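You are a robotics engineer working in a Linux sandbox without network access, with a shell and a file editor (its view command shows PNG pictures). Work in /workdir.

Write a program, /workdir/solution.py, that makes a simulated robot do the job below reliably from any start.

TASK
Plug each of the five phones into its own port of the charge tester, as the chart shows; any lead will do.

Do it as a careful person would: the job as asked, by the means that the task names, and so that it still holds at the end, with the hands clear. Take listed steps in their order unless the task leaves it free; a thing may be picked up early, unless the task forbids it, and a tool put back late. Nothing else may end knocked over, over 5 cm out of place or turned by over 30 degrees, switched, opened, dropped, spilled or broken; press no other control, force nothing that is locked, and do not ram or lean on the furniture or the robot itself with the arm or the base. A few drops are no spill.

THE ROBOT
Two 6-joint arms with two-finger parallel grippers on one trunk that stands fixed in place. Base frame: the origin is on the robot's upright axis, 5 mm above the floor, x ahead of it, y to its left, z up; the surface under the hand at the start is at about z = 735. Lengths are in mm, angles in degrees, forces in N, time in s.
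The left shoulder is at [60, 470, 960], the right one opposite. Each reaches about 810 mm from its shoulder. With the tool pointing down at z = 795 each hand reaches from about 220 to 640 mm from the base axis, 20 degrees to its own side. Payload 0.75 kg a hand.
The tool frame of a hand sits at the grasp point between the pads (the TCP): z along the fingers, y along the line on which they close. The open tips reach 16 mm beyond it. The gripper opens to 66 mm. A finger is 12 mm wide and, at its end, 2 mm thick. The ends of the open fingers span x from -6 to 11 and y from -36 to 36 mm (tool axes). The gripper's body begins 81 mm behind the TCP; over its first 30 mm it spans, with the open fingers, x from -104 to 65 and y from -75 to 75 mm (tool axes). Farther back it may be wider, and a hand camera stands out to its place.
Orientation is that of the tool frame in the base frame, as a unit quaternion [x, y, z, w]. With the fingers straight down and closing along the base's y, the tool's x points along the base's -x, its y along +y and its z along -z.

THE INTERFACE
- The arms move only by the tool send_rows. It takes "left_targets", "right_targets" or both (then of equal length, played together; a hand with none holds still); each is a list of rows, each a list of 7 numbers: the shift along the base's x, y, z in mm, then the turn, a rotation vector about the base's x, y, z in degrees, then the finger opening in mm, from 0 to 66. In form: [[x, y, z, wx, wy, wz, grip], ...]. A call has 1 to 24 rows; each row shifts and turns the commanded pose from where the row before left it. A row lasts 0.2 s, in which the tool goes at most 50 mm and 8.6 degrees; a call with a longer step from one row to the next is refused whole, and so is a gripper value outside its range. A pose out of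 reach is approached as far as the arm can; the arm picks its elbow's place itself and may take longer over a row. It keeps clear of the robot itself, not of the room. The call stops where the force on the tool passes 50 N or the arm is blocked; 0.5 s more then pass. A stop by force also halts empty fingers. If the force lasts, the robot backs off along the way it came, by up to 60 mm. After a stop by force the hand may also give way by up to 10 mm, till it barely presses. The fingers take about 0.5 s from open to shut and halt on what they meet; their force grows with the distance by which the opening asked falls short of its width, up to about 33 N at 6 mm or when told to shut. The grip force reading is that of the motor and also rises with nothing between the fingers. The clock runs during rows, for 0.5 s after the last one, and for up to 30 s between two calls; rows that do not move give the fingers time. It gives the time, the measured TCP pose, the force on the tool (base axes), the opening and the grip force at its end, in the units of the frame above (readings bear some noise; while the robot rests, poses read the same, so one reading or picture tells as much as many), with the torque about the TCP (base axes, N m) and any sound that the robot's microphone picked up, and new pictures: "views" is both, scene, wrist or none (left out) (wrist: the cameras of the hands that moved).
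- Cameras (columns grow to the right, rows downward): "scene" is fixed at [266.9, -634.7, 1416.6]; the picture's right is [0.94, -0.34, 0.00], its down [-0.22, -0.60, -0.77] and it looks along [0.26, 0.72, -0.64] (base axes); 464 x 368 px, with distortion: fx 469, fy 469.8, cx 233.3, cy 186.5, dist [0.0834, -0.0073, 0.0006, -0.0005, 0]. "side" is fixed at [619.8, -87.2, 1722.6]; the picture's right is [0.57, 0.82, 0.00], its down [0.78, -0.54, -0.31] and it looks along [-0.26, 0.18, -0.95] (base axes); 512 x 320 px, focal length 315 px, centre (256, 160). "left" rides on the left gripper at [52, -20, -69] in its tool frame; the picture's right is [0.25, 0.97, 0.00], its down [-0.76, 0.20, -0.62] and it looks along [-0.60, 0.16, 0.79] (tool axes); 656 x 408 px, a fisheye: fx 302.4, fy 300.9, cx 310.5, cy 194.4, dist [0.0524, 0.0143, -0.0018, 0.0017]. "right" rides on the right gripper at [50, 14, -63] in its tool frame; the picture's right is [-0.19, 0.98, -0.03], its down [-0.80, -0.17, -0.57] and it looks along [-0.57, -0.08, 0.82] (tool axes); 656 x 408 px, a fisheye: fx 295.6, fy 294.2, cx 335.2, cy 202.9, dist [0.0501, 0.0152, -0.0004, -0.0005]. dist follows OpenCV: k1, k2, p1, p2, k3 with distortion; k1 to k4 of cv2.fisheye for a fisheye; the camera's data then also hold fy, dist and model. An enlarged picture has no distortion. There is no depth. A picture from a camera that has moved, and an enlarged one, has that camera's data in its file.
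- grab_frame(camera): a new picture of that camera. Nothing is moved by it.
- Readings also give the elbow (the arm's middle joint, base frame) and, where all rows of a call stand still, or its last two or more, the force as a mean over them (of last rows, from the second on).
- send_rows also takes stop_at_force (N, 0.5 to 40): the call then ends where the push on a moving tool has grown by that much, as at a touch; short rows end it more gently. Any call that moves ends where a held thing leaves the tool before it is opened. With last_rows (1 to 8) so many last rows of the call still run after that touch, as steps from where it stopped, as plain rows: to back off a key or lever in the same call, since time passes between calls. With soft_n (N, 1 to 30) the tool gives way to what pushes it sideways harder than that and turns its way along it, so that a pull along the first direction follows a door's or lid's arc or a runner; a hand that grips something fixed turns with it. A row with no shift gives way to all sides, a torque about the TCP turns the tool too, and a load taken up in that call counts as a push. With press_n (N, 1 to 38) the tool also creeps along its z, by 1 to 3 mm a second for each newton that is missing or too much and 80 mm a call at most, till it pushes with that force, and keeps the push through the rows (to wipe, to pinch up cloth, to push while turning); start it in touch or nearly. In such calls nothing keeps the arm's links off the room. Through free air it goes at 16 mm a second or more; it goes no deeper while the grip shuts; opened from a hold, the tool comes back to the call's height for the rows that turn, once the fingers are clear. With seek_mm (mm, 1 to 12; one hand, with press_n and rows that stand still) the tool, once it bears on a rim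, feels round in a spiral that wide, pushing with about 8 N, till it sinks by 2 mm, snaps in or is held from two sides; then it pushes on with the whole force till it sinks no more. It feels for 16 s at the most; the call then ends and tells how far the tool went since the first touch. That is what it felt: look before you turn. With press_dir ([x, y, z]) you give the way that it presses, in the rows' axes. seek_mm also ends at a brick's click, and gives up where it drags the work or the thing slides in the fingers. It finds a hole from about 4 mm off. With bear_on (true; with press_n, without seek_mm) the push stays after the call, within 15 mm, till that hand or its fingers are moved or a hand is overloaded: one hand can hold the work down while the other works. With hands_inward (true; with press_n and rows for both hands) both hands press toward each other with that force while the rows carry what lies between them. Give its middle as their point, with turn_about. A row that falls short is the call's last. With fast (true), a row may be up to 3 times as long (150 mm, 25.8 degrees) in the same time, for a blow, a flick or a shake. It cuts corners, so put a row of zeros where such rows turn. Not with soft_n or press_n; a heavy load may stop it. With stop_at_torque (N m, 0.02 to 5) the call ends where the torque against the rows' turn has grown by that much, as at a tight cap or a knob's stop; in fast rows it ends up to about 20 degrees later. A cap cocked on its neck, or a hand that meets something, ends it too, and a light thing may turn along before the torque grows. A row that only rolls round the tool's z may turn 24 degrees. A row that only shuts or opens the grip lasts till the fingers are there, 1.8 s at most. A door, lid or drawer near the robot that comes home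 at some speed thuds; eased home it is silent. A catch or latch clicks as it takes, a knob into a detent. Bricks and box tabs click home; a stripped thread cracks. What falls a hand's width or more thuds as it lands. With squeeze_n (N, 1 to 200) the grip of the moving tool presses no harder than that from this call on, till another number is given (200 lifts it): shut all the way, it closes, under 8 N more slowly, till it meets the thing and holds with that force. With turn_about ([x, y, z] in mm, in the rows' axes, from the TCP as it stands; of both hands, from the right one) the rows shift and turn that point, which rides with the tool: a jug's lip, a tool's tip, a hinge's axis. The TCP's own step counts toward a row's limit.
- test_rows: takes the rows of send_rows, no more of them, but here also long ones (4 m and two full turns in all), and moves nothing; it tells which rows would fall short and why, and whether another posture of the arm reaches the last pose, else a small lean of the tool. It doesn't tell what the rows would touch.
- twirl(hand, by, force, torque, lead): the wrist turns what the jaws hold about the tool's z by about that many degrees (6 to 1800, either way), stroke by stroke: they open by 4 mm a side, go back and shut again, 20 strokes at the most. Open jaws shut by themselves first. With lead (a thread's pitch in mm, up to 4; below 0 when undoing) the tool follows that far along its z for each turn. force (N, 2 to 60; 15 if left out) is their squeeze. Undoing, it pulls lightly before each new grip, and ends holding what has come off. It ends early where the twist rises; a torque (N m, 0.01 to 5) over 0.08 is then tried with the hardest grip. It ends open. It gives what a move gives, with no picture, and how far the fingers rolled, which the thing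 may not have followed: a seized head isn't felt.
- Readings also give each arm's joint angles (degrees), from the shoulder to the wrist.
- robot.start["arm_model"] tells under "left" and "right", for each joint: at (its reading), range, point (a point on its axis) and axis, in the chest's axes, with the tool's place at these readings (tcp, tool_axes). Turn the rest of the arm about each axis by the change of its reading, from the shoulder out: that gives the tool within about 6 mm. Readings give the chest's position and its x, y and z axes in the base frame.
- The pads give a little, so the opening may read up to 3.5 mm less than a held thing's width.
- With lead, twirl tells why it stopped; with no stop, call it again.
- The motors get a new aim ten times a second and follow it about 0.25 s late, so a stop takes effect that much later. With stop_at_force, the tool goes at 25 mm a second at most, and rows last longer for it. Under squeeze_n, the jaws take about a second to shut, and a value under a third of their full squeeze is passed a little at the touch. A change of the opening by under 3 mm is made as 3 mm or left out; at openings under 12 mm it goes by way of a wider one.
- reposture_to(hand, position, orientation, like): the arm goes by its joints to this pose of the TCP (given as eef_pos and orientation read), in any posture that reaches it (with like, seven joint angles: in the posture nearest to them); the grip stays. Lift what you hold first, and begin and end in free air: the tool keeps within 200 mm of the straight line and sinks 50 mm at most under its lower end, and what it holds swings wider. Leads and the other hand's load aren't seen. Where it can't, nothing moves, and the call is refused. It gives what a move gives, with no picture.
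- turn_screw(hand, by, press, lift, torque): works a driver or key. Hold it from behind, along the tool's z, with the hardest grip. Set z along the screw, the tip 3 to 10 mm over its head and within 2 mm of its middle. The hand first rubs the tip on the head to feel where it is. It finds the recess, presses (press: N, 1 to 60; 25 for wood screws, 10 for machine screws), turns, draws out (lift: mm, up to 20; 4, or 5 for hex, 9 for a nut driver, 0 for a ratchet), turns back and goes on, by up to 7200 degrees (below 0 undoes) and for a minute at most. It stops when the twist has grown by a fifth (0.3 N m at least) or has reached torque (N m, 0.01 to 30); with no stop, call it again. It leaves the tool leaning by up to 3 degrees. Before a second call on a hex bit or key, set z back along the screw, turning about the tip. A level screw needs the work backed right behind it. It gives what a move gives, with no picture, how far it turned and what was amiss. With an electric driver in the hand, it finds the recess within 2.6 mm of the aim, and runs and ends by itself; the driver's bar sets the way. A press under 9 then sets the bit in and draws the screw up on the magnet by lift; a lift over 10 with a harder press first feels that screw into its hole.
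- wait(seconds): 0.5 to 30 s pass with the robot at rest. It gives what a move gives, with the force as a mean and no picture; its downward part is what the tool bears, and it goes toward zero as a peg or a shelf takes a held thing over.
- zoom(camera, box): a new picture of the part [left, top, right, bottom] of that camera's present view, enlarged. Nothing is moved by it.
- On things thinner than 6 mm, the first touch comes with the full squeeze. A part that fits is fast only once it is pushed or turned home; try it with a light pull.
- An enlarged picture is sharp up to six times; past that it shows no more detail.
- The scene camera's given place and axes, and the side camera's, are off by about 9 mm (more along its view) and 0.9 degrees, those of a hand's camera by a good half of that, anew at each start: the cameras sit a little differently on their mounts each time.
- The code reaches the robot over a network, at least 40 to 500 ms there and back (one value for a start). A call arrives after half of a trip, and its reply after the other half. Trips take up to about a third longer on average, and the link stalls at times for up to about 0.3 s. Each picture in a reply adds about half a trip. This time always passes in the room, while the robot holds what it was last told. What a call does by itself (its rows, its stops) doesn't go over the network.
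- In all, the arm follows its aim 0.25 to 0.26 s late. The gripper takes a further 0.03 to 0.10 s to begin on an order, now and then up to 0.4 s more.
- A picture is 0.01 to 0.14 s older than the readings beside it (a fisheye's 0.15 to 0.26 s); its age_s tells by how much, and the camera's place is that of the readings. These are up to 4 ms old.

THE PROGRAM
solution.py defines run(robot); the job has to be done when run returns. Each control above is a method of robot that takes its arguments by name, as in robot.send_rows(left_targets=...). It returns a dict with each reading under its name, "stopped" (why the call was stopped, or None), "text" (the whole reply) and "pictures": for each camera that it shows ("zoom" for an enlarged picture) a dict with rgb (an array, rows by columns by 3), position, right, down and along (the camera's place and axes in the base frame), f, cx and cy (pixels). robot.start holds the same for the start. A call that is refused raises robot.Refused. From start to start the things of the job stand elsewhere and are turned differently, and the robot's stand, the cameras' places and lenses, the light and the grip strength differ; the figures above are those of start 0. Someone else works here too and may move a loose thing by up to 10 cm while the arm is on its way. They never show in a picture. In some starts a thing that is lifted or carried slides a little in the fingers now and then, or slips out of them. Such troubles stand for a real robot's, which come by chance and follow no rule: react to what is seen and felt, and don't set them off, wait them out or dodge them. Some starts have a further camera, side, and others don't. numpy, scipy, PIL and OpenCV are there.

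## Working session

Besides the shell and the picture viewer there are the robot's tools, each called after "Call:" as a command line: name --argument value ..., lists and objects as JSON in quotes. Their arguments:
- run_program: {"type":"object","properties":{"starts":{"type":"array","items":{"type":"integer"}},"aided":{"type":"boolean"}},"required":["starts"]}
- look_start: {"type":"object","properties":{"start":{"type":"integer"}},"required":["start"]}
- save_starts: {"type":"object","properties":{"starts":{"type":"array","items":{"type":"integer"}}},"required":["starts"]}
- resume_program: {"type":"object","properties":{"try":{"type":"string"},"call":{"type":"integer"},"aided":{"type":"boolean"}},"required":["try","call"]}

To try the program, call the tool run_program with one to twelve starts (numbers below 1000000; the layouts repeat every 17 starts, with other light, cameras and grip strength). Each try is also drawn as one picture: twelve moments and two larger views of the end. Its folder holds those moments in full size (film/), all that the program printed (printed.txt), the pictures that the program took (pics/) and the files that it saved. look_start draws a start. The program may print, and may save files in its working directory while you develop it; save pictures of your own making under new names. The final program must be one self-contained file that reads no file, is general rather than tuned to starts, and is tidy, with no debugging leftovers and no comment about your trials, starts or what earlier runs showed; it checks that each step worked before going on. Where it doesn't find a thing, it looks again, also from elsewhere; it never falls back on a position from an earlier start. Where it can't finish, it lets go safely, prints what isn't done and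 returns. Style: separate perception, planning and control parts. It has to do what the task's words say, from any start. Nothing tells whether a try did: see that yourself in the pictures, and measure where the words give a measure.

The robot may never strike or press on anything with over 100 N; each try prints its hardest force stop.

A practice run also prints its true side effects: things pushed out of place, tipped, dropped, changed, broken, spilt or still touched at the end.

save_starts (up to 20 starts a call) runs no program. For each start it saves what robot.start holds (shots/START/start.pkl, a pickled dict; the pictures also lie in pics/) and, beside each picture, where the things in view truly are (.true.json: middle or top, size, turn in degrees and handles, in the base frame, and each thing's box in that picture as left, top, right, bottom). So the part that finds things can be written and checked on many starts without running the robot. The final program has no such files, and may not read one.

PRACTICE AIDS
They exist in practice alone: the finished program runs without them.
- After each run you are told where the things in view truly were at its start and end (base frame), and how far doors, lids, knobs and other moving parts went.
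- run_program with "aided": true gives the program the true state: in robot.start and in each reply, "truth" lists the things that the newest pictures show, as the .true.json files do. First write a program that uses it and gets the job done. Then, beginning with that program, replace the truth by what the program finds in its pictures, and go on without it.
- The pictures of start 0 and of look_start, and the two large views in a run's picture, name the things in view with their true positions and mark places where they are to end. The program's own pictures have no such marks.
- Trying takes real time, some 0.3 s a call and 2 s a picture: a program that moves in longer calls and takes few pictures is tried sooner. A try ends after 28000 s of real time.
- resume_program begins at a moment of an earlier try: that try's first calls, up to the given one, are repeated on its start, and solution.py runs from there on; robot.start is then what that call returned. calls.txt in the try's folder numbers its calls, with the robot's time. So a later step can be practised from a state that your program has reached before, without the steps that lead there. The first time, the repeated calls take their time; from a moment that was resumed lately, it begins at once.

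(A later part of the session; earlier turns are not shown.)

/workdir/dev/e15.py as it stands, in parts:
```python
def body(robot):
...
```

Call:
run_program --starts '[70,72,74,75,76,78,80,81,84]' --aided true

```text
start 70: the program ran to its end; ended at 1005 s after 471 calls; force stops 1, the hardest at 51 N; side effects: none; picture: runs/019_start70/film.png
truly, at the start (base frame, mm): white charging lead middle [310.0, 280.0, 753.0]; wide lead plug middle [468.0, 311.0, 753.0], turned -69.0 degrees; slim lead plug middle [373.0, 265.0, 753.0], turned -51.0 degrees; blue charging lead middle [338.0, 199.0, 752.0]; wide lead plug middle [463.0, 209.0, 753.0], turned -69.0 degrees; slim lead plug middle [462.0, 147.0, 753.0], turned -120.0 degrees; black charging lead middle [294.0, 34.0, 752.0]; wide lead plug middle [402.0, 110.0, 753.0], turned -65.0 degrees; slim lead plug middle [419.0, 70.0, 753.0], turned -70.0 degrees; teal charging lead middle [297.0, 43.0, 752.0]; wide lead plug middle [423.0, 1.0, 753.0], turned -114.0 degrees; slim lead plug middle [400.0, -37.0, 753.0], turned -114.0 degrees; purple charging lead middle [342.0, -71.0, 751.0]; wide lead plug middle [479.0, -90.0, 753.0], turned -110.0 degrees; slim lead plug middle [410.0, -190.0, 753.0], turned -152.0 degrees; cased phone middle [564.0, -110.0, 789.0], turned -94.0 degrees
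truly, at the end (base frame, mm): white charging lead middle [411.0, 206.0, 773.0]; wide lead plug middle [485.0, 66.0, 792.0], turned -98.0 degrees; slim lead plug middle [510.0, 331.0, 789.0], turned -92.0 degrees; blue charging lead middle [389.0, 187.0, 769.0]; wide lead plug middle [490.0, 96.0, 792.0], turned -94.0 degrees; slim lead plug middle [505.0, 249.0, 789.0], turned -93.0 degrees; black charging lead middle [354.0, -74.0, 769.0]; wide lead plug middle [481.0, -34.0, 792.0], turned -95.0 degrees; slim lead plug middle [480.0, -105.0, 789.0], turned -93.0 degrees; teal charging lead middle [379.0, 90.0, 766.0]; wide lead plug middle [483.0, -1.0, 792.0], turned -94.0 degrees; slim lead plug middle [498.0, 167.0, 789.0], turned -90.0 degrees; purple charging lead middle [364.0, -72.0, 768.0]; wide lead plug middle [486.0, 31.0, 792.0], turned -93.0 degrees; slim lead plug middle [475.0, -185.0, 789.0], turned -96.0 degrees; cased phone middle [583.0, 162.0, 789.0], turned -94.0 degrees

start 72: the program ran to its end; ended at 1211 s after 599 calls; force stops 0; side effects: none; picture: runs/019_start72/film.png
truly, at the start (base frame, mm): white charging lead middle [345.0, 207.0, 744.0]; wide lead plug middle [486.0, 211.0, 746.0], turned -81.0 degrees; slim lead plug middle [459.0, 220.0, 745.0], turned -86.0 degrees; blue charging lead middle [275.0, 96.0, 743.0]; wide lead plug middle [355.0, 149.0, 746.0], turned -92.0 degrees; slim lead plug middle [397.0, 174.0, 745.0], turned -30.0 degrees; black charging lead middle [313.0, -8.0, 747.0]; wide lead plug middle [443.0, 24.0, 746.0], turned -66.0 degrees; slim lead plug middle [428.0, 36.0, 745.0], turned -67.0 degrees; teal charging lead middle [319.0, -29.0, 744.0]; wide lead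 plug middle [450.0, -10.0, 746.0], turned -90.0 degrees; slim lead plug middle [448.0, -54.0, 745.0], turned -90.0 degrees; purple charging lead middle [295.0, -135.0, 743.0]; wide lead plug middle [436.0, -108.0, 746.0], turned -77.0 degrees; slim lead plug middle [408.0, -181.0, 745.0], turned -86.0 degrees; cased phone middle [569.0, -113.0, 782.0], turned -90.0 degrees
truly, at the end (base frame, mm): white charging lead middle [399.0, 192.0, 764.0]; wide lead plug middle [484.0, 55.0, 784.0], turned -91.0 degrees; slim lead plug middle [489.0, 324.0, 782.0], turned -89.0 degrees; blue charging lead middle [391.0, 128.0, 771.0]; wide lead plug middle [485.0, 87.0, 783.0], turned -90.0 degrees; slim lead plug middle [488.0, 242.0, 782.0], turned -89.0 degrees; black charging lead middle [386.0, 63.0, 764.0]; wide lead plug middle [483.0, -8.0, 783.0], turned -92.0 degrees; slim lead plug middle [487.0, 159.0, 782.0], turned -88.0 degrees; teal charging lead middle [368.0, -37.0, 759.0]; wide lead plug middle [484.0, -41.0, 783.0], turned -90.0 degrees; slim lead plug middle [485.0, -112.0, 782.0], turned -92.0 degrees; purple charging lead middle [368.0, -85.0, 762.0]; wide lead plug middle [484.0, 23.0, 784.0], turned -90.0 degrees; slim lead plug middle [485.0, -194.0, 782.0], turned -91.0 degrees; screenless phone middle [524.0, -408.0, 759.0], turned -119.0 degrees

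start 74: the program ran to its end; ended at 1597 s after 739 calls; force stops 0; side effects: none; picture: runs/019_start74/film.png
truly, at the start (base frame, mm): white charging lead middle [353.0, 203.0, 737.0]; wide lead plug middle [450.0, 290.0, 740.0], turned -114.0 degrees; slim lead plug middle [497.0, 140.0, 739.0], turned -82.0 degrees; blue charging lead middle [351.0, 98.0, 738.0]; wide lead plug middle [485.0, 116.0, 740.0], turned -80.0 degrees; slim lead plug middle [459.0, 65.0, 740.0], turned -133.0 degrees; black charging lead middle [289.0, 65.0, 738.0]; wide lead plug middle [423.0, 15.0, 740.0], turned -110.0 degrees; slim lead plug middle [358.0, -35.0, 739.0], turned -114.0 degrees; teal charging lead middle [371.0, -103.0, 738.0]; wide lead plug middle [488.0, -20.0, 740.0], turned -59.0 degrees; slim lead plug middle [461.0, -122.0, 739.0], turned -139.0 degrees; purple charging lead middle [370.0, -323.0, 737.0]; wide lead plug middle [473.0, -238.0, 740.0], turned -47.0 degrees; slim lead plug middle [506.0, -360.0, 739.0], turned -111.0 degrees; cased phone middle [603.0, -177.0, 776.0], turned -86.0 degrees
truly, at the end (base frame, mm): white charging lead middle [406.0, 113.0, 757.0]; wide lead plug middle [504.0, -16.0, 777.0], turned -90.0 degrees; slim lead plug middle [485.0, 251.0, 776.0], turned -84.0 degrees; blue charging lead middle [386.0, 90.0, 752.0]; wide lead plug middle [502.0, 15.0, 777.0], turned -87.0 degrees; slim lead plug middle [492.0, 169.0, 776.0], turned -85.0 degrees; black charging lead middle [382.0, -6.0, 757.0]; wide lead plug middle [510.0, -81.0, 777.0], turned 94.0 degrees; slim lead plug middle [498.0, 86.0, 776.0], turned 95.0 degrees; teal charging lead middle [395.0, -182.0, 753.0]; wide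 lead plug middle [512.0, -113.0, 777.0], turned -85.0 degrees; slim lead plug middle [518.0, -183.0, 776.0], turned -87.0 degrees; purple charging lead middle [400.0, -168.0, 755.0]; wide lead plug middle [507.0, -50.0, 776.0], turned -84.0 degrees; slim lead plug middle [525.0, -267.0, 776.0], turned -85.0 degrees; rear shell middle [484.0, 529.0, 738.0], turned -85.0 degrees

start 75: the program ran to its end; ended at 325 s after 171 calls; force stops 0; side effects: none; picture: runs/019_start75/film.png
truly, at the start (base frame, mm): white charging lead middle [347.0, 316.0, 747.0]; wide lead plug middle [428.0, 361.0, 747.0], turned -35.0 degrees; slim lead plug middle [465.0, 373.0, 747.0], turned -50.0 degrees; blue charging lead middle [330.0, 159.0, 745.0]; wide lead plug middle [408.0, 233.0, 747.0], turned -64.0 degrees; slim lead plug middle [470.0, 202.0, 747.0], turned -98.0 degrees; black charging lead middle [343.0, 67.0, 746.0]; wide lead plug middle [431.0, 133.0, 747.0], turned -108.0 degrees; slim lead plug middle [475.0, 97.0, 747.0], turned -87.0 degrees; teal charging lead middle [348.0, 25.0, 745.0]; wide lead plug middle [473.0, 77.0, 747.0], turned -91.0 degrees; slim lead plug middle [480.0, 6.0, 747.0], turned -91.0 degrees; purple charging lead middle [376.0, -40.0, 746.0]; wide lead plug middle [502.0, -46.0, 747.0], turned -84.0 degrees; slim lead plug middle [504.0, -19.0, 747.0], turned -96.0 degrees; cased phone middle [604.0, -25.0, 783.0], turned -88.0 degrees
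truly, at the end (base frame, mm): white charging lead middle [347.0, 316.0, 747.0]; wide lead plug middle [428.0, 361.0, 747.0], turned -35.0 degrees; slim lead plug middle [465.0, 373.0, 747.0], turned -50.0 degrees; blue charging lead middle [330.0, 159.0, 745.0]; wide lead plug middle [408.0, 233.0, 747.0], turned -64.0 degrees; slim lead plug middle [470.0, 202.0, 747.0], turned -98.0 degrees; black charging lead middle [342.0, 67.0, 747.0]; wide lead plug middle [433.0, 134.0, 748.0], turned -105.0 degrees; slim lead plug middle [475.0, 96.0, 747.0], turned -84.0 degrees; teal charging lead middle [371.0, 3.0, 753.0]; wide lead plug middle [472.0, 77.0, 747.0], turned -88.0 degrees; slim lead plug middle [519.0, -31.0, 782.0], turned -83.0 degrees; purple charging lead middle [403.0, -121.0, 752.0]; wide lead plug middle [512.0, -61.0, 747.0], turned -44.0 degrees; slim lead plug middle [526.0, -109.0, 783.0], turned -87.0 degrees; cased phone middle [604.0, -25.0, 783.0], turned -87.0 degrees

start 76: the program ran to its end; ended at 1407 s after 669 calls; force stops 0; side effects: none; picture: runs/019_start76/film.png
truly, at the start (base frame, mm): white charging lead middle [345.0, 259.0, 750.0]; wide lead plug middle [423.0, 367.0, 752.0], turned -45.0 degrees; slim lead plug middle [452.0, 334.0, 751.0], turned -45.0 degrees; blue charging lead middle [329.0, 250.0, 752.0]; wide lead plug middle [458.0, 253.0, 752.0], turned -59.0 degrees; slim lead plug middle [441.0, 193.0, 751.0], turned -104.0 degrees; black charging lead middle [283.0, 98.0, 750.0]; wide lead plug middle [409.0, 165.0, 752.0], turned -67.0 degrees; slim lead plug middle [400.0, 119.0, 751.0], turned -68.0 degrees; teal charging lead middle [336.0, 31.0, 750.0]; wide lead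 plug middle [456.0, 89.0, 752.0], turned -74.0 degrees; slim lead plug middle [466.0, 46.0, 751.0], turned -74.0 degrees; purple charging lead middle [296.0, 22.0, 752.0]; wide lead plug middle [429.0, 58.0, 752.0], turned -82.0 degrees; slim lead plug middle [421.0, 3.0, 752.0], turned -92.0 degrees; cased phone middle [555.0, 356.0, 788.0], turned -82.0 degrees
truly, at the end (base frame, mm): white charging lead middle [376.0, 253.0, 766.0]; wide lead plug middle [487.0, 193.0, 791.0], turned -82.0 degrees; slim lead plug middle [473.0, 344.0, 787.0], turned -81.0 degrees; blue charging lead middle [382.0, 281.0, 771.0]; wide lead plug middle [492.0, 160.0, 791.0], turned -82.0 degrees; slim lead plug middle [462.0, 424.0, 788.0], turned -81.0 degrees; black charging lead middle [384.0, 168.0, 772.0]; wide lead plug middle [501.0, 93.0, 791.0], turned -82.0 degrees; slim lead plug middle [484.0, 264.0, 788.0], turned -81.0 degrees; teal charging lead middle [402.0, -4.0, 764.0]; wide lead plug middle [496.0, 127.0, 791.0], turned -83.0 degrees; slim lead plug middle [533.0, -88.0, 787.0], turned -82.0 degrees; purple charging lead middle [391.0, -5.0, 766.0]; wide lead plug middle [506.0, 60.0, 791.0], turned -82.0 degrees; slim lead plug middle [522.0, -7.0, 787.0], turned -82.0 degrees; cased phone middle [544.0, 436.0, 788.0], turned -82.0 degrees

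start 78: the program ran to its end; ended at 844 s after 426 calls; force stops 0; side effects: none; picture: runs/019_start78/film.png
truly, at the start (base frame, mm): white charging lead middle [377.0, 165.0, 749.0]; wide lead plug middle [431.0, 58.0, 750.0], turned -121.0 degrees; slim lead plug middle [456.0, 64.0, 750.0], turned -169.0 degrees; blue charging lead middle [356.0, -29.0, 748.0]; wide lead plug middle [488.0, 6.0, 750.0], turned -97.0 degrees; slim lead plug middle [478.0, -42.0, 749.0], turned -68.0 degrees; black charging lead middle [286.0, -162.0, 748.0]; wide lead plug middle [398.0, -125.0, 750.0], turned -84.0 degrees; slim lead plug middle [415.0, -152.0, 750.0], turned -82.0 degrees; teal charging lead middle [304.0, -219.0, 749.0]; wide lead plug middle [437.0, -204.0, 750.0], turned -95.0 degrees; slim lead plug middle [430.0, -248.0, 749.0], turned -92.0 degrees; purple charging lead middle [316.0, -291.0, 750.0]; wide lead plug middle [432.0, -293.0, 750.0], turned -98.0 degrees; slim lead plug middle [450.0, -314.0, 749.0], turned -73.0 degrees; cased phone middle [597.0, -56.0, 785.0], turned -102.0 degrees
truly, at the end (base frame, mm): white charging lead middle [407.0, 151.0, 755.0]; wide lead plug middle [339.0, 24.0, 750.0], turned -177.0 degrees; slim lead plug middle [550.0, 117.0, 785.0], turned -102.0 degrees; blue charging lead middle [402.0, -17.0, 765.0]; wide lead plug middle [496.0, -110.0, 789.0], turned -103.0 degrees; slim lead plug middle [531.0, 40.0, 785.0], turned -103.0 degrees; black charging lead middle [392.0, -58.0, 757.0]; wide lead plug middle [478.0, -157.0, 751.0], turned -144.0 degrees; slim lead plug middle [516.0, -40.0, 785.0], turned -101.0 degrees; teal charging lead middle [304.0, -220.0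, 749.0]; wide lead plug middle [437.0, -204.0, 750.0], turned -95.0 degrees; slim lead plug middle [430.0, -248.0, 749.0], turned -92.0 degrees; purple charging lead middle [319.0, -306.0, 759.0]; wide lead plug middle [429.0, -292.0, 750.0], turned -92.0 degrees; slim lead plug middle [445.0, -388.0, 786.0], turned -102.0 degrees; cased phone middle [611.0, 23.0, 785.0], turned -102.0 degrees

start 80: the program ran to its end; ended at 779 s after 364 calls; force stops 0; side effects: none; picture: runs/019_start80/film.png
truly, at the start (base frame, mm): white charging lead middle [286.0, 121.0, 743.0]; wide lead plug middle [415.0, 152.0, 745.0], turned -76.0 degrees; slim lead plug middle [401.0, 107.0, 745.0], turned -91.0 degrees; blue charging lead middle [373.0, 14.0, 743.0]; wide lead plug middle [510.0, 45.0, 745.0], turned -63.0 degrees; slim lead plug middle [485.0, -38.0, 745.0], turned -98.0 degrees; black charging lead middle [358.0, -60.0, 743.0]; wide lead plug middle [464.0, -60.0, 745.0], turned -113.0 degrees; slim lead plug middle [500.0, -112.0, 745.0], turned -104.0 degrees; teal charging lead middle [321.0, -151.0, 743.0]; wide lead plug middle [457.0, -181.0, 745.0], turned -106.0 degrees; slim lead plug middle [412.0, -238.0, 745.0], turned -113.0 degrees; purple charging lead middle [341.0, -367.0, 743.0]; wide lead plug middle [469.0, -320.0, 745.0], turned -64.0 degrees; slim lead plug middle [466.0, -397.0, 745.0], turned -81.0 degrees; cased phone middle [591.0, -272.0, 782.0], turned -93.0 degrees
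truly, at the end (base frame, mm): white charging lead middle [283.0, 84.0, 744.0]; wide lead plug middle [356.0, -31.0, 745.0], turned -144.0 degrees; slim lead plug middle [402.0, 107.0, 745.0], turned -91.0 degrees; blue charging lead middle [408.0, 15.0, 763.0]; wide lead plug middle [514.0, -72.0, 782.0], turned -94.0 degrees; slim lead plug middle [523.0, 85.0, 782.0], turned -92.0 degrees; black charging lead middle [382.0, -139.0, 752.0]; wide lead plug middle [514.0, -164.0, 781.0], turned -93.0 degrees; slim lead plug middle [496.0, -109.0, 745.0], turned -66.0 degrees; teal charging lead middle [384.0, -213.0, 760.0]; wide lead plug middle [512.0, -194.0, 781.0], turned -93.0 degrees; slim lead plug middle [506.0, -267.0, 782.0], turned -93.0 degrees; purple charging lead middle [341.0, -367.0, 743.0]; wide lead plug middle [469.0, -320.0, 745.0], turned -64.0 degrees; slim lead plug middle [466.0, -397.0, 745.0], turned -81.0 degrees; cased phone middle [604.0, -2.0, 782.0], turned -93.0 degrees

start 81: the program ran to its end; ended at 325 s after 178 calls; force stops 0; side effects: none; picture: runs/019_start81/film.png
truly, at the start (base frame, mm): white charging lead middle [400.0, 278.0, 747.0]; wide lead plug middle [405.0, 396.0, 745.0], turned -20.0 degrees; slim lead plug middle [476.0, 400.0, 744.0], turned -37.0 degrees; blue charging lead middle [343.0, 201.0, 746.0]; wide lead plug middle [441.0, 289.0, 745.0], turned -60.0 degrees; slim lead plug middle [463.0, 251.0, 744.0], turned -64.0 degrees; black charging lead middle [319.0, 224.0, 744.0]; wide lead plug middle [451.0, 192.0, 746.0], turned -108.0 degrees; slim lead plug middle [426.0, 154.0, 745.0], turned -112.0 degrees; teal charging lead middle [308.0, 110.0, 744.0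]; wide lead plug middle [450.0, 115.0, 745.0], turned -89.0 degrees; slim lead plug middle [419.0, 74.0, 744.0], turned -85.0 degrees; purple charging lead middle [373.0, -84.0, 743.0]; wide lead plug middle [509.0, -51.0, 745.0], turned -71.0 degrees; slim lead plug middle [493.0, -84.0, 744.0], turned -77.0 degrees; cased phone middle [576.0, 326.0, 780.0], turned -86.0 degrees
truly, at the end (base frame, mm): white charging lead middle [400.0, 278.0, 747.0]; wide lead plug middle [405.0, 396.0, 745.0], turned -20.0 degrees; slim lead plug middle [476.0, 400.0, 744.0], turned -37.0 degrees; blue charging lead middle [343.0, 201.0, 746.0]; wide lead plug middle [441.0, 289.0, 745.0], turned -60.0 degrees; slim lead plug middle [463.0, 251.0, 744.0], turned -64.0 degrees; black charging lead middle [319.0, 224.0, 744.0]; wide lead plug middle [451.0, 192.0, 746.0], turned -108.0 degrees; slim lead plug middle [426.0, 154.0, 745.0], turned -112.0 degrees; teal charging lead middle [308.0, 110.0, 744.0]; wide lead plug middle [450.0, 115.0, 745.0], turned -89.0 degrees; slim lead plug middle [419.0, 74.0, 744.0], turned -85.0 degrees; purple charging lead middle [371.0, -130.0, 749.0]; wide lead plug middle [410.0, -1.0, 745.0], turned -34.0 degrees; slim lead plug middle [523.0, -113.0, 778.0], turned -87.0 degrees; cased phone middle [603.0, -108.0, 780.0], turned -86.0 degrees

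start 84: the program ran to its end; ended at 990 s after 492 calls; force stops 0; side effects: none; picture: runs/019_start84/film.png
truly, at the start (base frame, mm): white charging lead middle [370.0, 177.0, 747.0]; wide lead plug middle [505.0, 226.0, 748.0], turned -63.0 degrees; slim lead plug middle [481.0, 169.0, 747.0], turned -64.0 degrees; blue charging lead middle [386.0, 113.0, 746.0]; wide lead plug middle [528.0, 118.0, 748.0], turned -97.0 degrees; slim lead plug middle [471.0, 7.0, 747.0], turned -140.0 degrees; black charging lead middle [294.0, 45.0, 745.0]; wide lead plug middle [414.0, -44.0, 748.0], turned -137.0 degrees; slim lead plug middle [344.0, -49.0, 747.0], turned -146.0 degrees; teal charging lead middle [299.0, -122.0, 745.0]; wide lead plug middle [391.0, -114.0, 748.0], turned -128.0 degrees; slim lead plug middle [440.0, -118.0, 747.0], turned -55.0 degrees; purple charging lead middle [280.0, -166.0, 747.0]; wide lead plug middle [421.0, -178.0, 748.0], turned -86.0 degrees; slim lead plug middle [361.0, -263.0, 747.0], turned -138.0 degrees; cased phone middle [589.0, 35.0, 782.0], turned -105.0 degrees
truly, at the end (base frame, mm): white charging lead middle [429.0, 103.0, 762.0]; wide lead plug middle [481.0, -50.0, 783.0], turned -107.0 degrees; slim lead plug middle [551.0, 207.0, 782.0], turned -104.0 degrees; blue charging lead middle [405.0, 91.0, 760.0]; wide lead plug middle [489.0, -21.0, 783.0], turned -108.0 degrees; slim lead plug middle [531.0, 131.0, 782.0], turned -105.0 degrees; black charging lead middle [388.0, 2.0, 760.0]; wide lead plug middle [466.0, -108.0, 783.0], turned -106.0 degrees; slim lead plug middle [510.0, 55.0, 782.0], turned -105.0 degrees; teal charging lead middle [327.0, -146.0, 760.0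]; wide lead plug middle [458.0, -138.0, 783.0], turned -105.0 degrees; slim lead plug middle [440.0, -213.0, 782.0], turned -105.0 degrees; purple charging lead middle [333.0, -156.0, 763.0]; wide lead plug middle [474.0, -80.0, 783.0], turned -105.0 degrees; slim lead plug middle [420.0, -288.0, 782.0], turned -106.0 degrees; cased phone middle [589.0, 35.0, 782.0], turned -105.0 degrees
```

```bash
cd /workdir && cat > tmp/brief.sh <<'E'
#!/bin/bash
for r in "$@"; do echo "== $r"; grep -h -E "^STEP|anew|RESULT|Pressing|Error|Trouble|heard|^calls" /workdir/runs/$r/printed.txt | sed -E 's/STEP //; s/(Trying|Looking) anew, since( the)?/ !/; s/ lean / l/; s/ cost / $/; s/ \[16. 16.\]//; s/body@-3/b/; s/the commanded pose is now.*//; s/arm was stopped in row//; s/Pressing the plug in/ P/; s/c[0-9]+ v/v/; s/the phone for port/ph/; s/^(RESULT.*sweeps [0-9]+).*/\1/; s/ (wide|slim) 0\./-\1./; s/-wide/-w/; s/-slim/-s/; s/ -> REST/>/; s/ -> phone />ph/; s/ -> port />p/' | cut -c1-${W:-100}; done
E
for r in 75 78 80 81; do grep -B12 -E "^[A-Za-z]*Error" runs/019_start$r/printed.txt | tail -7 | cut -c1-150; done | sort | uniq -c; tmp/brief.sh 019_start{70,72,74,76,84}
```

```text
      4                                                                      ~^^^^^^^^^^^^^^
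      4     grasp.close(tolerance=1.5)
      4     old = getattr(owner, name); setattr(owner, name, lambda *a, **k: f(old, *a, **k))
      4     ~~~~~~~~~~~^^^^^^^^^^^^^^^
      4   File "solution.py", line 1859, in press_home
      4   File "solution.py", line 2025, in <lambda>
      4 TypeError: _() got an unexpected keyword argument 'tolerance'
== 019_start70
0 v40 purple-s.55 (-73,-227,-58) r b l28 $0.1>ph3
1 v45 blue-s.61 (-41,113,-25) l b l22 $1.4>ph1
2 v50 green-s.64 (-91,-74,-20) l b l28 $3.6>ph4
3 v55 white-w.58 (-48,276,22) l b l22 $3.9>(-50,248,4)
4 v59 white-s.49 (-122,223,32) l b l22 $0.8>ph2
5 v65 green-w.62 (-73,-35,-18) r b l22 $4.9>(-92,-171,-56)
6 v68 green-w.66 (-97,-177,-71) r b l28 $0.8>p4
7 v73 purple-w.64 (-10,-122,-15) r b l45 $0.7>p3
8 v78 black-s.52 (-79,59,27) r b l34 [ 3. 16.] $4.0>ph5
9 v84 blue-w.63 (-22,170,7) l cord@-43 l12 $-0.4>(-52,169,7)
10 v85 blue-w.69 (-46,152,-11) l body@-7 l28 $2.1>p1
11 v90 black-w.61 (-99,77,33) l b l28 [ 6. 16.] $1.7>p5
12 v95 white-w.61 (-6,244,-15) l cord@-44 l12 $8.7>(-55,237,23)
13 v96 white-w.34 (-33,212,-31) l cord@-44 l0 $5.8>(-82,217,8)
14 v97 white-w.43 (-65,190,-46) l body@0 l10 [ 5. 16.] $9.9>p2
 P port 2 home.
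TypeError: _() got an unexpected keyword argument 'tolerance'
calls 471 real 1272 cpu 108 sim 1005
== 019_start72
0 v41 purple-s.55 (-83,-205,4) r b l28 $0.2>ph3
1 v63 purple-s.60 (-13,-211,8) r b l22 $0.2>ph3
2 v68 blue-w.66 (-141,125,0) l b l28 [16. 11.] $1.2>p1
3 v73 white-s.46 (-36,197,4) l b l22 [16.  3.] $2.9>ph2
4 v78 purple-w.62 (-49,-125,18) r b l22 $4.1>(-49,-171,5)
5 v82 green-s.61 (-46,-77,0) r b l28 $0.6>ph5
6 v87 green-w.64 (-45,-33,-3) r b l28 $0.8>p5
7 v92 black-w.52 (-48,-1,24) l b l28 [ 3. 16.] $2.6>p4
8 v97 black-s.58 (-56,17,42) l b l28 $1.6>ph4
9 v102 purple-w.66 (-41,-171,2) r b l28 $0.9>p3
10 v109 white-w.44 (-36,190,-33) l cord@-44 l12 $4.3>(-84,226,-33)
11 v111 blue-s.65 (-90,154,86) l b l10 $3.6>ph1
12 v116 white-w.51 (-83,211,-59) l cord@-44 l0 $5.0>(-99,234,-45)
13 v117 white-w.50 (-96,205,-73) l body@-7 l28 $4.6>p2
RESULT empty [] steps 17 sweeps 1
calls 599 real 1549 cpu 106 sim 1211
== 019_start74
0 v40 white-w.46 (-42,343,-27) l cord@-42 l12 $-0.2>(-64,345,-1)
1 v42 black-w.64 (-91,69,-24) l cord@-43 l12 $0.0>(-126,72,9)
2 v44 white-w.58 (-61,337,-10) l cord@-43 l0 $0.4>(-89,337,3)
3 v46 white-s.51 (-7,189,-2) l b l34 [16.  8.] $1.1>ph2
4 v51 blue-s.55 (-49,116,-46) l b l28 $0.8>ph1
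5 v58 green-s.52 (-62,-69,-53) r b l28 $1.1>ph5
6 v63 green-w.68 (-36,26,18) r b l28 $0.5>p5
7 v68 purple-w.58 (-61,-184,38) r b l22 $1.0>p3
8 v73 purple-s.54 (-71,-286,-35) r b l28 $0.4>ph3
9 v78 black-w.56 (-130,48,-51) r b l22 $1.1>p4
 ! fingers closed to 15.2 mm on the black wide plug.
10 v82 white-w.49 (-85,339,-11) l b l10 $1.4>(-64,344,5)
11 v85 white-w.52 (-61,345,2) l b l40 $1.9>p2
12 v90 blue-w.61 (-7,164,-6) l b l45 $0.6>p1
13 v95 black-s.53 (-158,25,-32) l b l28 $1.1>ph4
14 v114 black-w.61 (-113,61,-49) l b l22 $-0.2>(-148,20,-45)
15 v118 black-s.56 (-47,113,-41) l b l22 $0.1>ph4
16 v123 black-w.56 (-150,20,-56) r b l28 $0.6>p4
 ! fingers closed to 15.2 mm on the black wide plug.
17 v126 black-w.56 (-152,20,-57) r b l34 $3.1>p4
 ! fingers closed to 15.2 mm on the black wide plug.
18 v129 black-w.56 (-153,19,-59) r b l16 $5.6>p4
 ! fingers closed to 15.2 mm on the black wide plug.
19 v133 black-w.55 (-156,17,-60) r cord@-75 l12 $6.8>(-168,33,-44)
20 v134 black-w.54 (-179,24,-63) r b l10 $0.7>p4
 ! fingers closed to 15.2 mm on the black wide plug.
21 v137 black-w.55 (-183,23,-64) r b l28 $4.2>p4
RESULT empty [] steps 25 sweeps 2
calls 739 real 1832 cpu 151 sim 1597
== 019_start76
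0 v41 green-s.66 (-52,-76,8) r b l28 $0.7>ph3
1 v46 purple-s.58 (-101,-115,0) r b l28 $0.3>ph5
2 v52 purple-w.70 (-79,-57,6) l b l28 [11. 16.] $0.7>p5
3 v58 green-w.64 (-56,-31,17) l b l28 $0.9>p3
4 v63 blue-s.67 (-56,73,-22) l b l16 $2.1>ph2
5 v69 white-s.47 (-26,212,36) l b l28 $2.6>ph1
6 v74 white-w.56 (-48,252,21) l b l28 $1.9>p1
7 v94 black-w.62 (-93,50,14) l b l28 $2.9>p4
8 v100 blue-w.62 (-66,119,-10) l body@0 l0 [16.  9.] $6.0>(-49,164,-8)
9 v104 white-w.53 (-43,86,-45) l b l22 $2.4>p1
10 v109 blue-w.73 (-43,153,14) l b l28 $5.2>p2
11 v114 black-s.59 (-48,14,40) l body@-7 l40 [16.  5.] $10.1>ph4
 ! black slim plug does not lie as it seemed to.
12 v119 black-s.43 (-47,14,39) l body@-7 l40 [16.  8.] $12.9>ph4
 ! black slim plug does not lie as it seemed to.
13 v123 black-s.34 (-47,14,39) l cord@-91 l12 [16. 11.] $18.9>(-106,-5,9)
 ! left arm did not get where it was sent.
 ! left arm did not get where it was sent.
15 v125 black-s.44 (-27,10,16) l cord@-75 l0 $8.8>(-90,17,-18)
   [call 526] ['heard: pop']
19 v136 black-w.55 (-98,-29,-56) l cord@-44 l12 $3.4>(-139,10,-34)
20 v137 black-w.63 (-154,10,-68) l b l22 $0.9>p4
21 v144 black-s.53 (-63,58,45) l cord@-43 l25 $6.3>(-84,36,45)
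22 v145 black-s.56 (-74,44,63) l body@-7 l28 $1.9>ph4
RESULT empty [] steps 26 sweeps 3
calls 669 real 1787 cpu 182 sim 1407
== 019_start84
0 v41 purple-s.50 (-71,-206,-32) r b l28 $0.1>ph3
1 v46 black-s.58 (-142,-4,-39) l b l28 $3.5>ph4
2 v53 purple-w.59 (-35,-108,14) r b l22 $4.5>(-49,-253,-32)
3 v57 green-s.54 (-32,-44,44) r b l28 $0.5>ph5
4 v62 green-w.67 (-73,-48,-7) r b l28 $0.1>p5
5 v67 black-w.55 (-71,17,-58) r b l16 $0.3>p4
6 v72 purple-w.49 (-47,-256,-33) r b l28 $1.3>p3
7 v77 white-w.52 (-56,302,41) l b l34 $2.5>p2
8 v82 white-s.48 (-59,243,45) l b l28 $0.9>ph2
9 v88 blue-w.61 (-7,204,7) l b l34 $4.4>(-63,322,48)
10 v93 blue-s.46 (-17,101,-22) l cord@-75 l12 [16. 14.] $1.3>(-81,139,-41)
11 v94 blue-s.55 (-58,158,-8) l b l28 $2.6>ph1
12 v101 blue-w.52 (-59,324,70) l cord@-123 l12 $2.6>(-103,287,46)
13 v103 blue-w.59 (-91,281,73) l cord@-96 l0 $7.9>(-143,251,46)
14 v104 blue-w.65 (-116,255,6) l cord@-43 l25 $8.7>(-146,251,6)
15 v105 blue-w.63 (-136,272,19) l b l28 $1.1>p1
 P ph 4 home.
TypeError: _() got an unexpected keyword argument 'tolerance'
calls 492 real 1254 cpu 129 sim 990
```

```bash
cd /workdir && cat mk.sh && cat dev/debug.py && cat dev/e12.py && wc -l src/*.py
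```

```text
#!/bin/bash
cd /workdir
if [ -z "$1" ]; then cat src/[a-z]_*.py > solution.py; else cat src/[a-y]_*.py dev/debug.py dev/$1.py > solution.py; fi
python3 -m py_compile solution.py && wc -l solution.py


# ---- debugging layer
import pickle, time, traceback, sys
np.set_printoptions(precision=2, suppress=True, linewidth=220)
LOG = []
def nview(): return sum(l['kind'] == 'view' for l in LOG)
def truth_near(p):
    T=[t for t in SPY.truth or [] if 'plug' in t['name']]
    if not T: return ''
    t=min(T,key=lambda t:np.linalg.norm(np.array(t['centre'])-p)); return t['name'][:4],t['centre'],t['yaw']+90,t['tilt']
def hook(owner, name):
    def deco(f):
        if owner is None:
            old = globals()[name]; globals()[name] = lambda *a, **k: f(old, *a, **k)
        else:
            old = getattr(owner, name); setattr(owner, name, lambda *a, **k: f(old, *a, **k))
    return deco
@hook(Arm, 'send')
def _(old, self, rows, **k):
    try: return old(self, rows, **k)
    finally: LOG.append(dict(kind='send', h=self.name, q=self.angles.copy(), aim=self.aim, width=self.width, F=SPY.last[self.name + '_contact_force'], M=SPY.last[self.name + '_wrist_torque'], ins=SPY.ins is not None, call=SPY.calls))
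@hook(Arm, 'look')
def _(old, self, place, half):
    v = old(self, place, half); v.index = nview()
    LOG.append(dict(kind='view', h=self.name, q=self.angles.copy(), png=cv2.imencode('.jpg', v.rgb.astype(np.uint8), [cv2.IMWRITE_JPEG_QUALITY, 97, cv2.IMWRITE_JPEG_SAMPLING_FACTOR, cv2.IMWRITE_JPEG_SAMPLING_FACTOR_444])[1], f=v.focal, c=v.centre,
                    camera=v.camera, tool=v.tool, width=self.width, tag=sys._getframe(2).f_code.co_name, truth=SPY.truth, place=np.array(place), index=v.index, call=SPY.calls))
    return v
def logfit(what, v, plug, frame, **k): LOG.append(dict(kind='fit', what=what, view=v.index, k=plug.kind.name, col=plug.colour, frame=frame.copy(), scale=plug.scale, **k))
def rel(a, b): return difference(inverse(a) @ b, np.eye(4))
@hook(None, 'find_plugs')
def _(old, v, *a):
    P = old(v, *a)
    for p in P: logfit('top', v, p, p.frame, text='%s %.2f' % (p.colour[:3], p.merit), merit=p.merit)
    print('  top', v.index, ' '.join('%s-%s:%.2f' % (p.colour[:3], p.kind.name[0], p.merit) for p in P)); return P
@hook(None, 'fit_plug')
def _(old, views, opening, plug, frame, spread):
    fit = old(views, opening, plug, frame, spread); SPY.fits.append(fit)
    return fit
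@hook(None, 'find_lying_plug')
def _(old, views, opening, plug, spread):
    SPY.fits = []; f = old(views, opening, plug, spread); q = max(f.quality for f in SPY.fits)
    logfit('lying', views[-1], plug, plug.frame if f is None else f, text='%.2f' % q, q=q, prior=plug.frame); print('   lying', views[-1].index, 'q %.2f/%d' % (q, len(SPY.fits)), None if f is None else rel(plug.frame, f))
    return f
@hook(None, 'find_held_plug')
def _(old, v, opening, plug, hold):
    SPY.fits = []; h = old(v, opening, plug, hold); q = max(f.quality for f in SPY.fits)
    logfit('held', v, plug, v.tool @ (hold if h is None else h), prior=v.tool @ hold, text='%.2f' % q, q=q)
    print('   held', v.index, 'q %.2f/%d' % (q, len(SPY.fits)), None if h is None else rel(hold, h), truth_near(v.tool[:3, 3])); return h
@hook(None, 'find_seated_plug')
def _(old, v, socket, scale):
    seat = old(v, socket, scale); back = pose((-socket.kind.plug.half[0] * scale, 0, 0)); home = socket.frame @ back
    logfit('seated', v, Plug(socket.kind, str(socket.lead), home, scale), socket.frame @ seat @ back if seat is not None else home, home=home, socket=socket.frame)
    print('   seat', v.index, socket.name, None if seat is None else difference(seat, np.eye(4)), is_home(seat)); return seat
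@hook(Grasp, 'land')
def _(old, g):
    try: old(g)
    finally: print('   landed %.1f' % (apply(g.arm.tool, CORNER)[2] - g.rig.table), 'miss', (inverse(g.plug.frame)[:3, :3] @ (apply(g.arm.tool, CORNER) - apply(g.pinch.landing(g.rig.table), CORNER)))[:2], 'plug z %.1f' % (g.plug.place[2] - g.plug.half[2] - g.rig.table))
@hook(Grasp, 'close')
def _(old, g):
    try: old(g)
    finally: print('   width', g.arm.width, 'excess %.2f' % (g.arm.width + PAD_GIVE - g.pinch.width))
@hook(Insertion, 'sight')
def _(old, s):
    m = s.mouth.copy(); r = old(s); print('   mouth', r, rel(m, s.mouth)[:3]); return r
@hook(Insertion, 'touch')
def _(old, s):
    SPY.ins = s; SPY.trail = []; t = old(s); print('   touch aim', (inverse(s.mouth) @ t @ s.tip)[1:3, 3], ' '.join(SPY.trail)); SPY.trail = []; return t
@hook(Insertion, 'press')
def _(old, s, *a):
    SPY.ins = s; SPY.trail = []; r = None
    try: r = old(s, *a); return r
    finally: print('   press', r, ' '.join(SPY.trail)); SPY.ins = None
@hook(Glide, 'advance')
def _(old, g, *a, **k):
    old(g, *a, **k)
    if SPY.ins: SPY.trail.append(('%dN' % k['force'] if k.get('force') else '') + '(%.1f %.1f %.1f)' % tuple(SPY.ins.offset) + '*' * ('snap' in SPY.last['text']))
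@hook(Job, 'carry_out')
def _(old, job, s):
    p = s.pinch; SPY.ins = None
    R = lambda F: '(%d,%d,%d)' % (*apply(inverse(job.rig.frame), F[:3, 3])[:2], wrap(heading_of(F) - heading_of(job.rig.frame)))
    print('STEP', job.steps, 'c%d v%d' % (SPY.calls, nview()), str(p.plug)[:-5], '%.2f' % p.plug.merit, R(p.plug.frame), s.arm.name[0], '%s@%d' % (p.part, p.spot[0, 3]), 'lean', p.lean, p.gaps.round(), 'cost %.1f' % s.cost, '->',
          s.socket.name.replace('the phone for port', 'phone') if s.rest is None else 'REST' + R(s.rest))
    b = job.bench
    LOG.append(dict(kind='step', n=job.steps, marks=b.marks.astype(np.float32), hanging={job.rig.sockets.index(k): v for k, v in b.hanging.items()}, leads=[k.lead for k in job.rig.sockets],
                    plugs=[dict(k=q.kind.name, colour=q.colour, frame=q.frame, scale=q.scale, merit=q.merit, cord=q.cord, marks=q.marks.astype(np.float32)) for q in b.loose_plugs()],
                    arrow=[(p.plug.frame @ p.spot)[:3, 3], s.socket.frame[:3, 3] if s.goal is None else apply(s.goal, CORNER)], moves=dict(job.planner.moves)))
    old(job, s)
class Spy:
    def __init__(s, robot): s.robot = robot; s.start = robot.start; s.Refused = robot.Refused; s.truth = robot.start.get('truth'); s.last = robot.start; s.calls = 0; s.ins = None; s.fits = []
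    def __getattr__(s, name):
        def call(**k):
            r = getattr(s.robot, name)(**k); s.calls += 1
            if r.get('truth'): s.truth = r['truth']
            if 'left_eef_pos' in r: s.last = r
            extra = [l for l in r['text'].split('\n') if name not in ('zoom', 'grab_frame') and not l.startswith(('t:', 'left_', 'right_', 'chest', 'stops so')) and 'joints allow' not in l and (l != 'heard: snap' or s.ins is None or r['stopped'])]
            if extra: print('   [call %d]' % s.calls, extra)
            return r
        return call
def run(robot):
    global SPY
    SPY = Spy(robot); t = time.time()
    try: body(SPY)
    except Exception: traceback.print_exc(file=sys.stdout)
    finally: pickle.dump(({k: v for k, v in robot.start.items() if k != 'pictures'}, LOG), open('log.pkl', 'wb'))
    print('calls', SPY.calls, 'real %.0f cpu %.0f sim %.0f' % (time.time() - t, time.process_time(), SPY.last['t']))
    print(' ' * 3000)
def body(robot):
    arms=[Arm(robot,'left'),Arm(robot,'right')]
    for a in arms: a.park()
    job=Job(arms); rig=job.rig
    print('rig',rig.values[:7],'table %.1f'%rig.table,'chart',[int(apply(inverse(rig.frame),p.frame[:3,3])[1]) for _,p in job.pairs])
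    LOG.append(dict(kind='rig',values=rig.values,errors=[a.model.errors for a in arms],mounts=[a.mount for a in arms]))
    job.finish()
    for a in arms: a.park()
    print('RESULT empty',[s.name for s in rig.sockets if not s.home],'steps',job.steps,'sweeps',job.sweeps,[(a.lead,b.lead) for a,b in job.pairs])
  166 src/a_geometry.py
  266 src/b_vision.py
  207 src/c_model.py
  378 src/d_find.py
  321 src/e_plan.py
  179 src/f_arm.py
  131 src/g_survey.py
  219 src/h_handle.py
  141 src/i_job.py
   15 src/z_run.py
 2023 total
```

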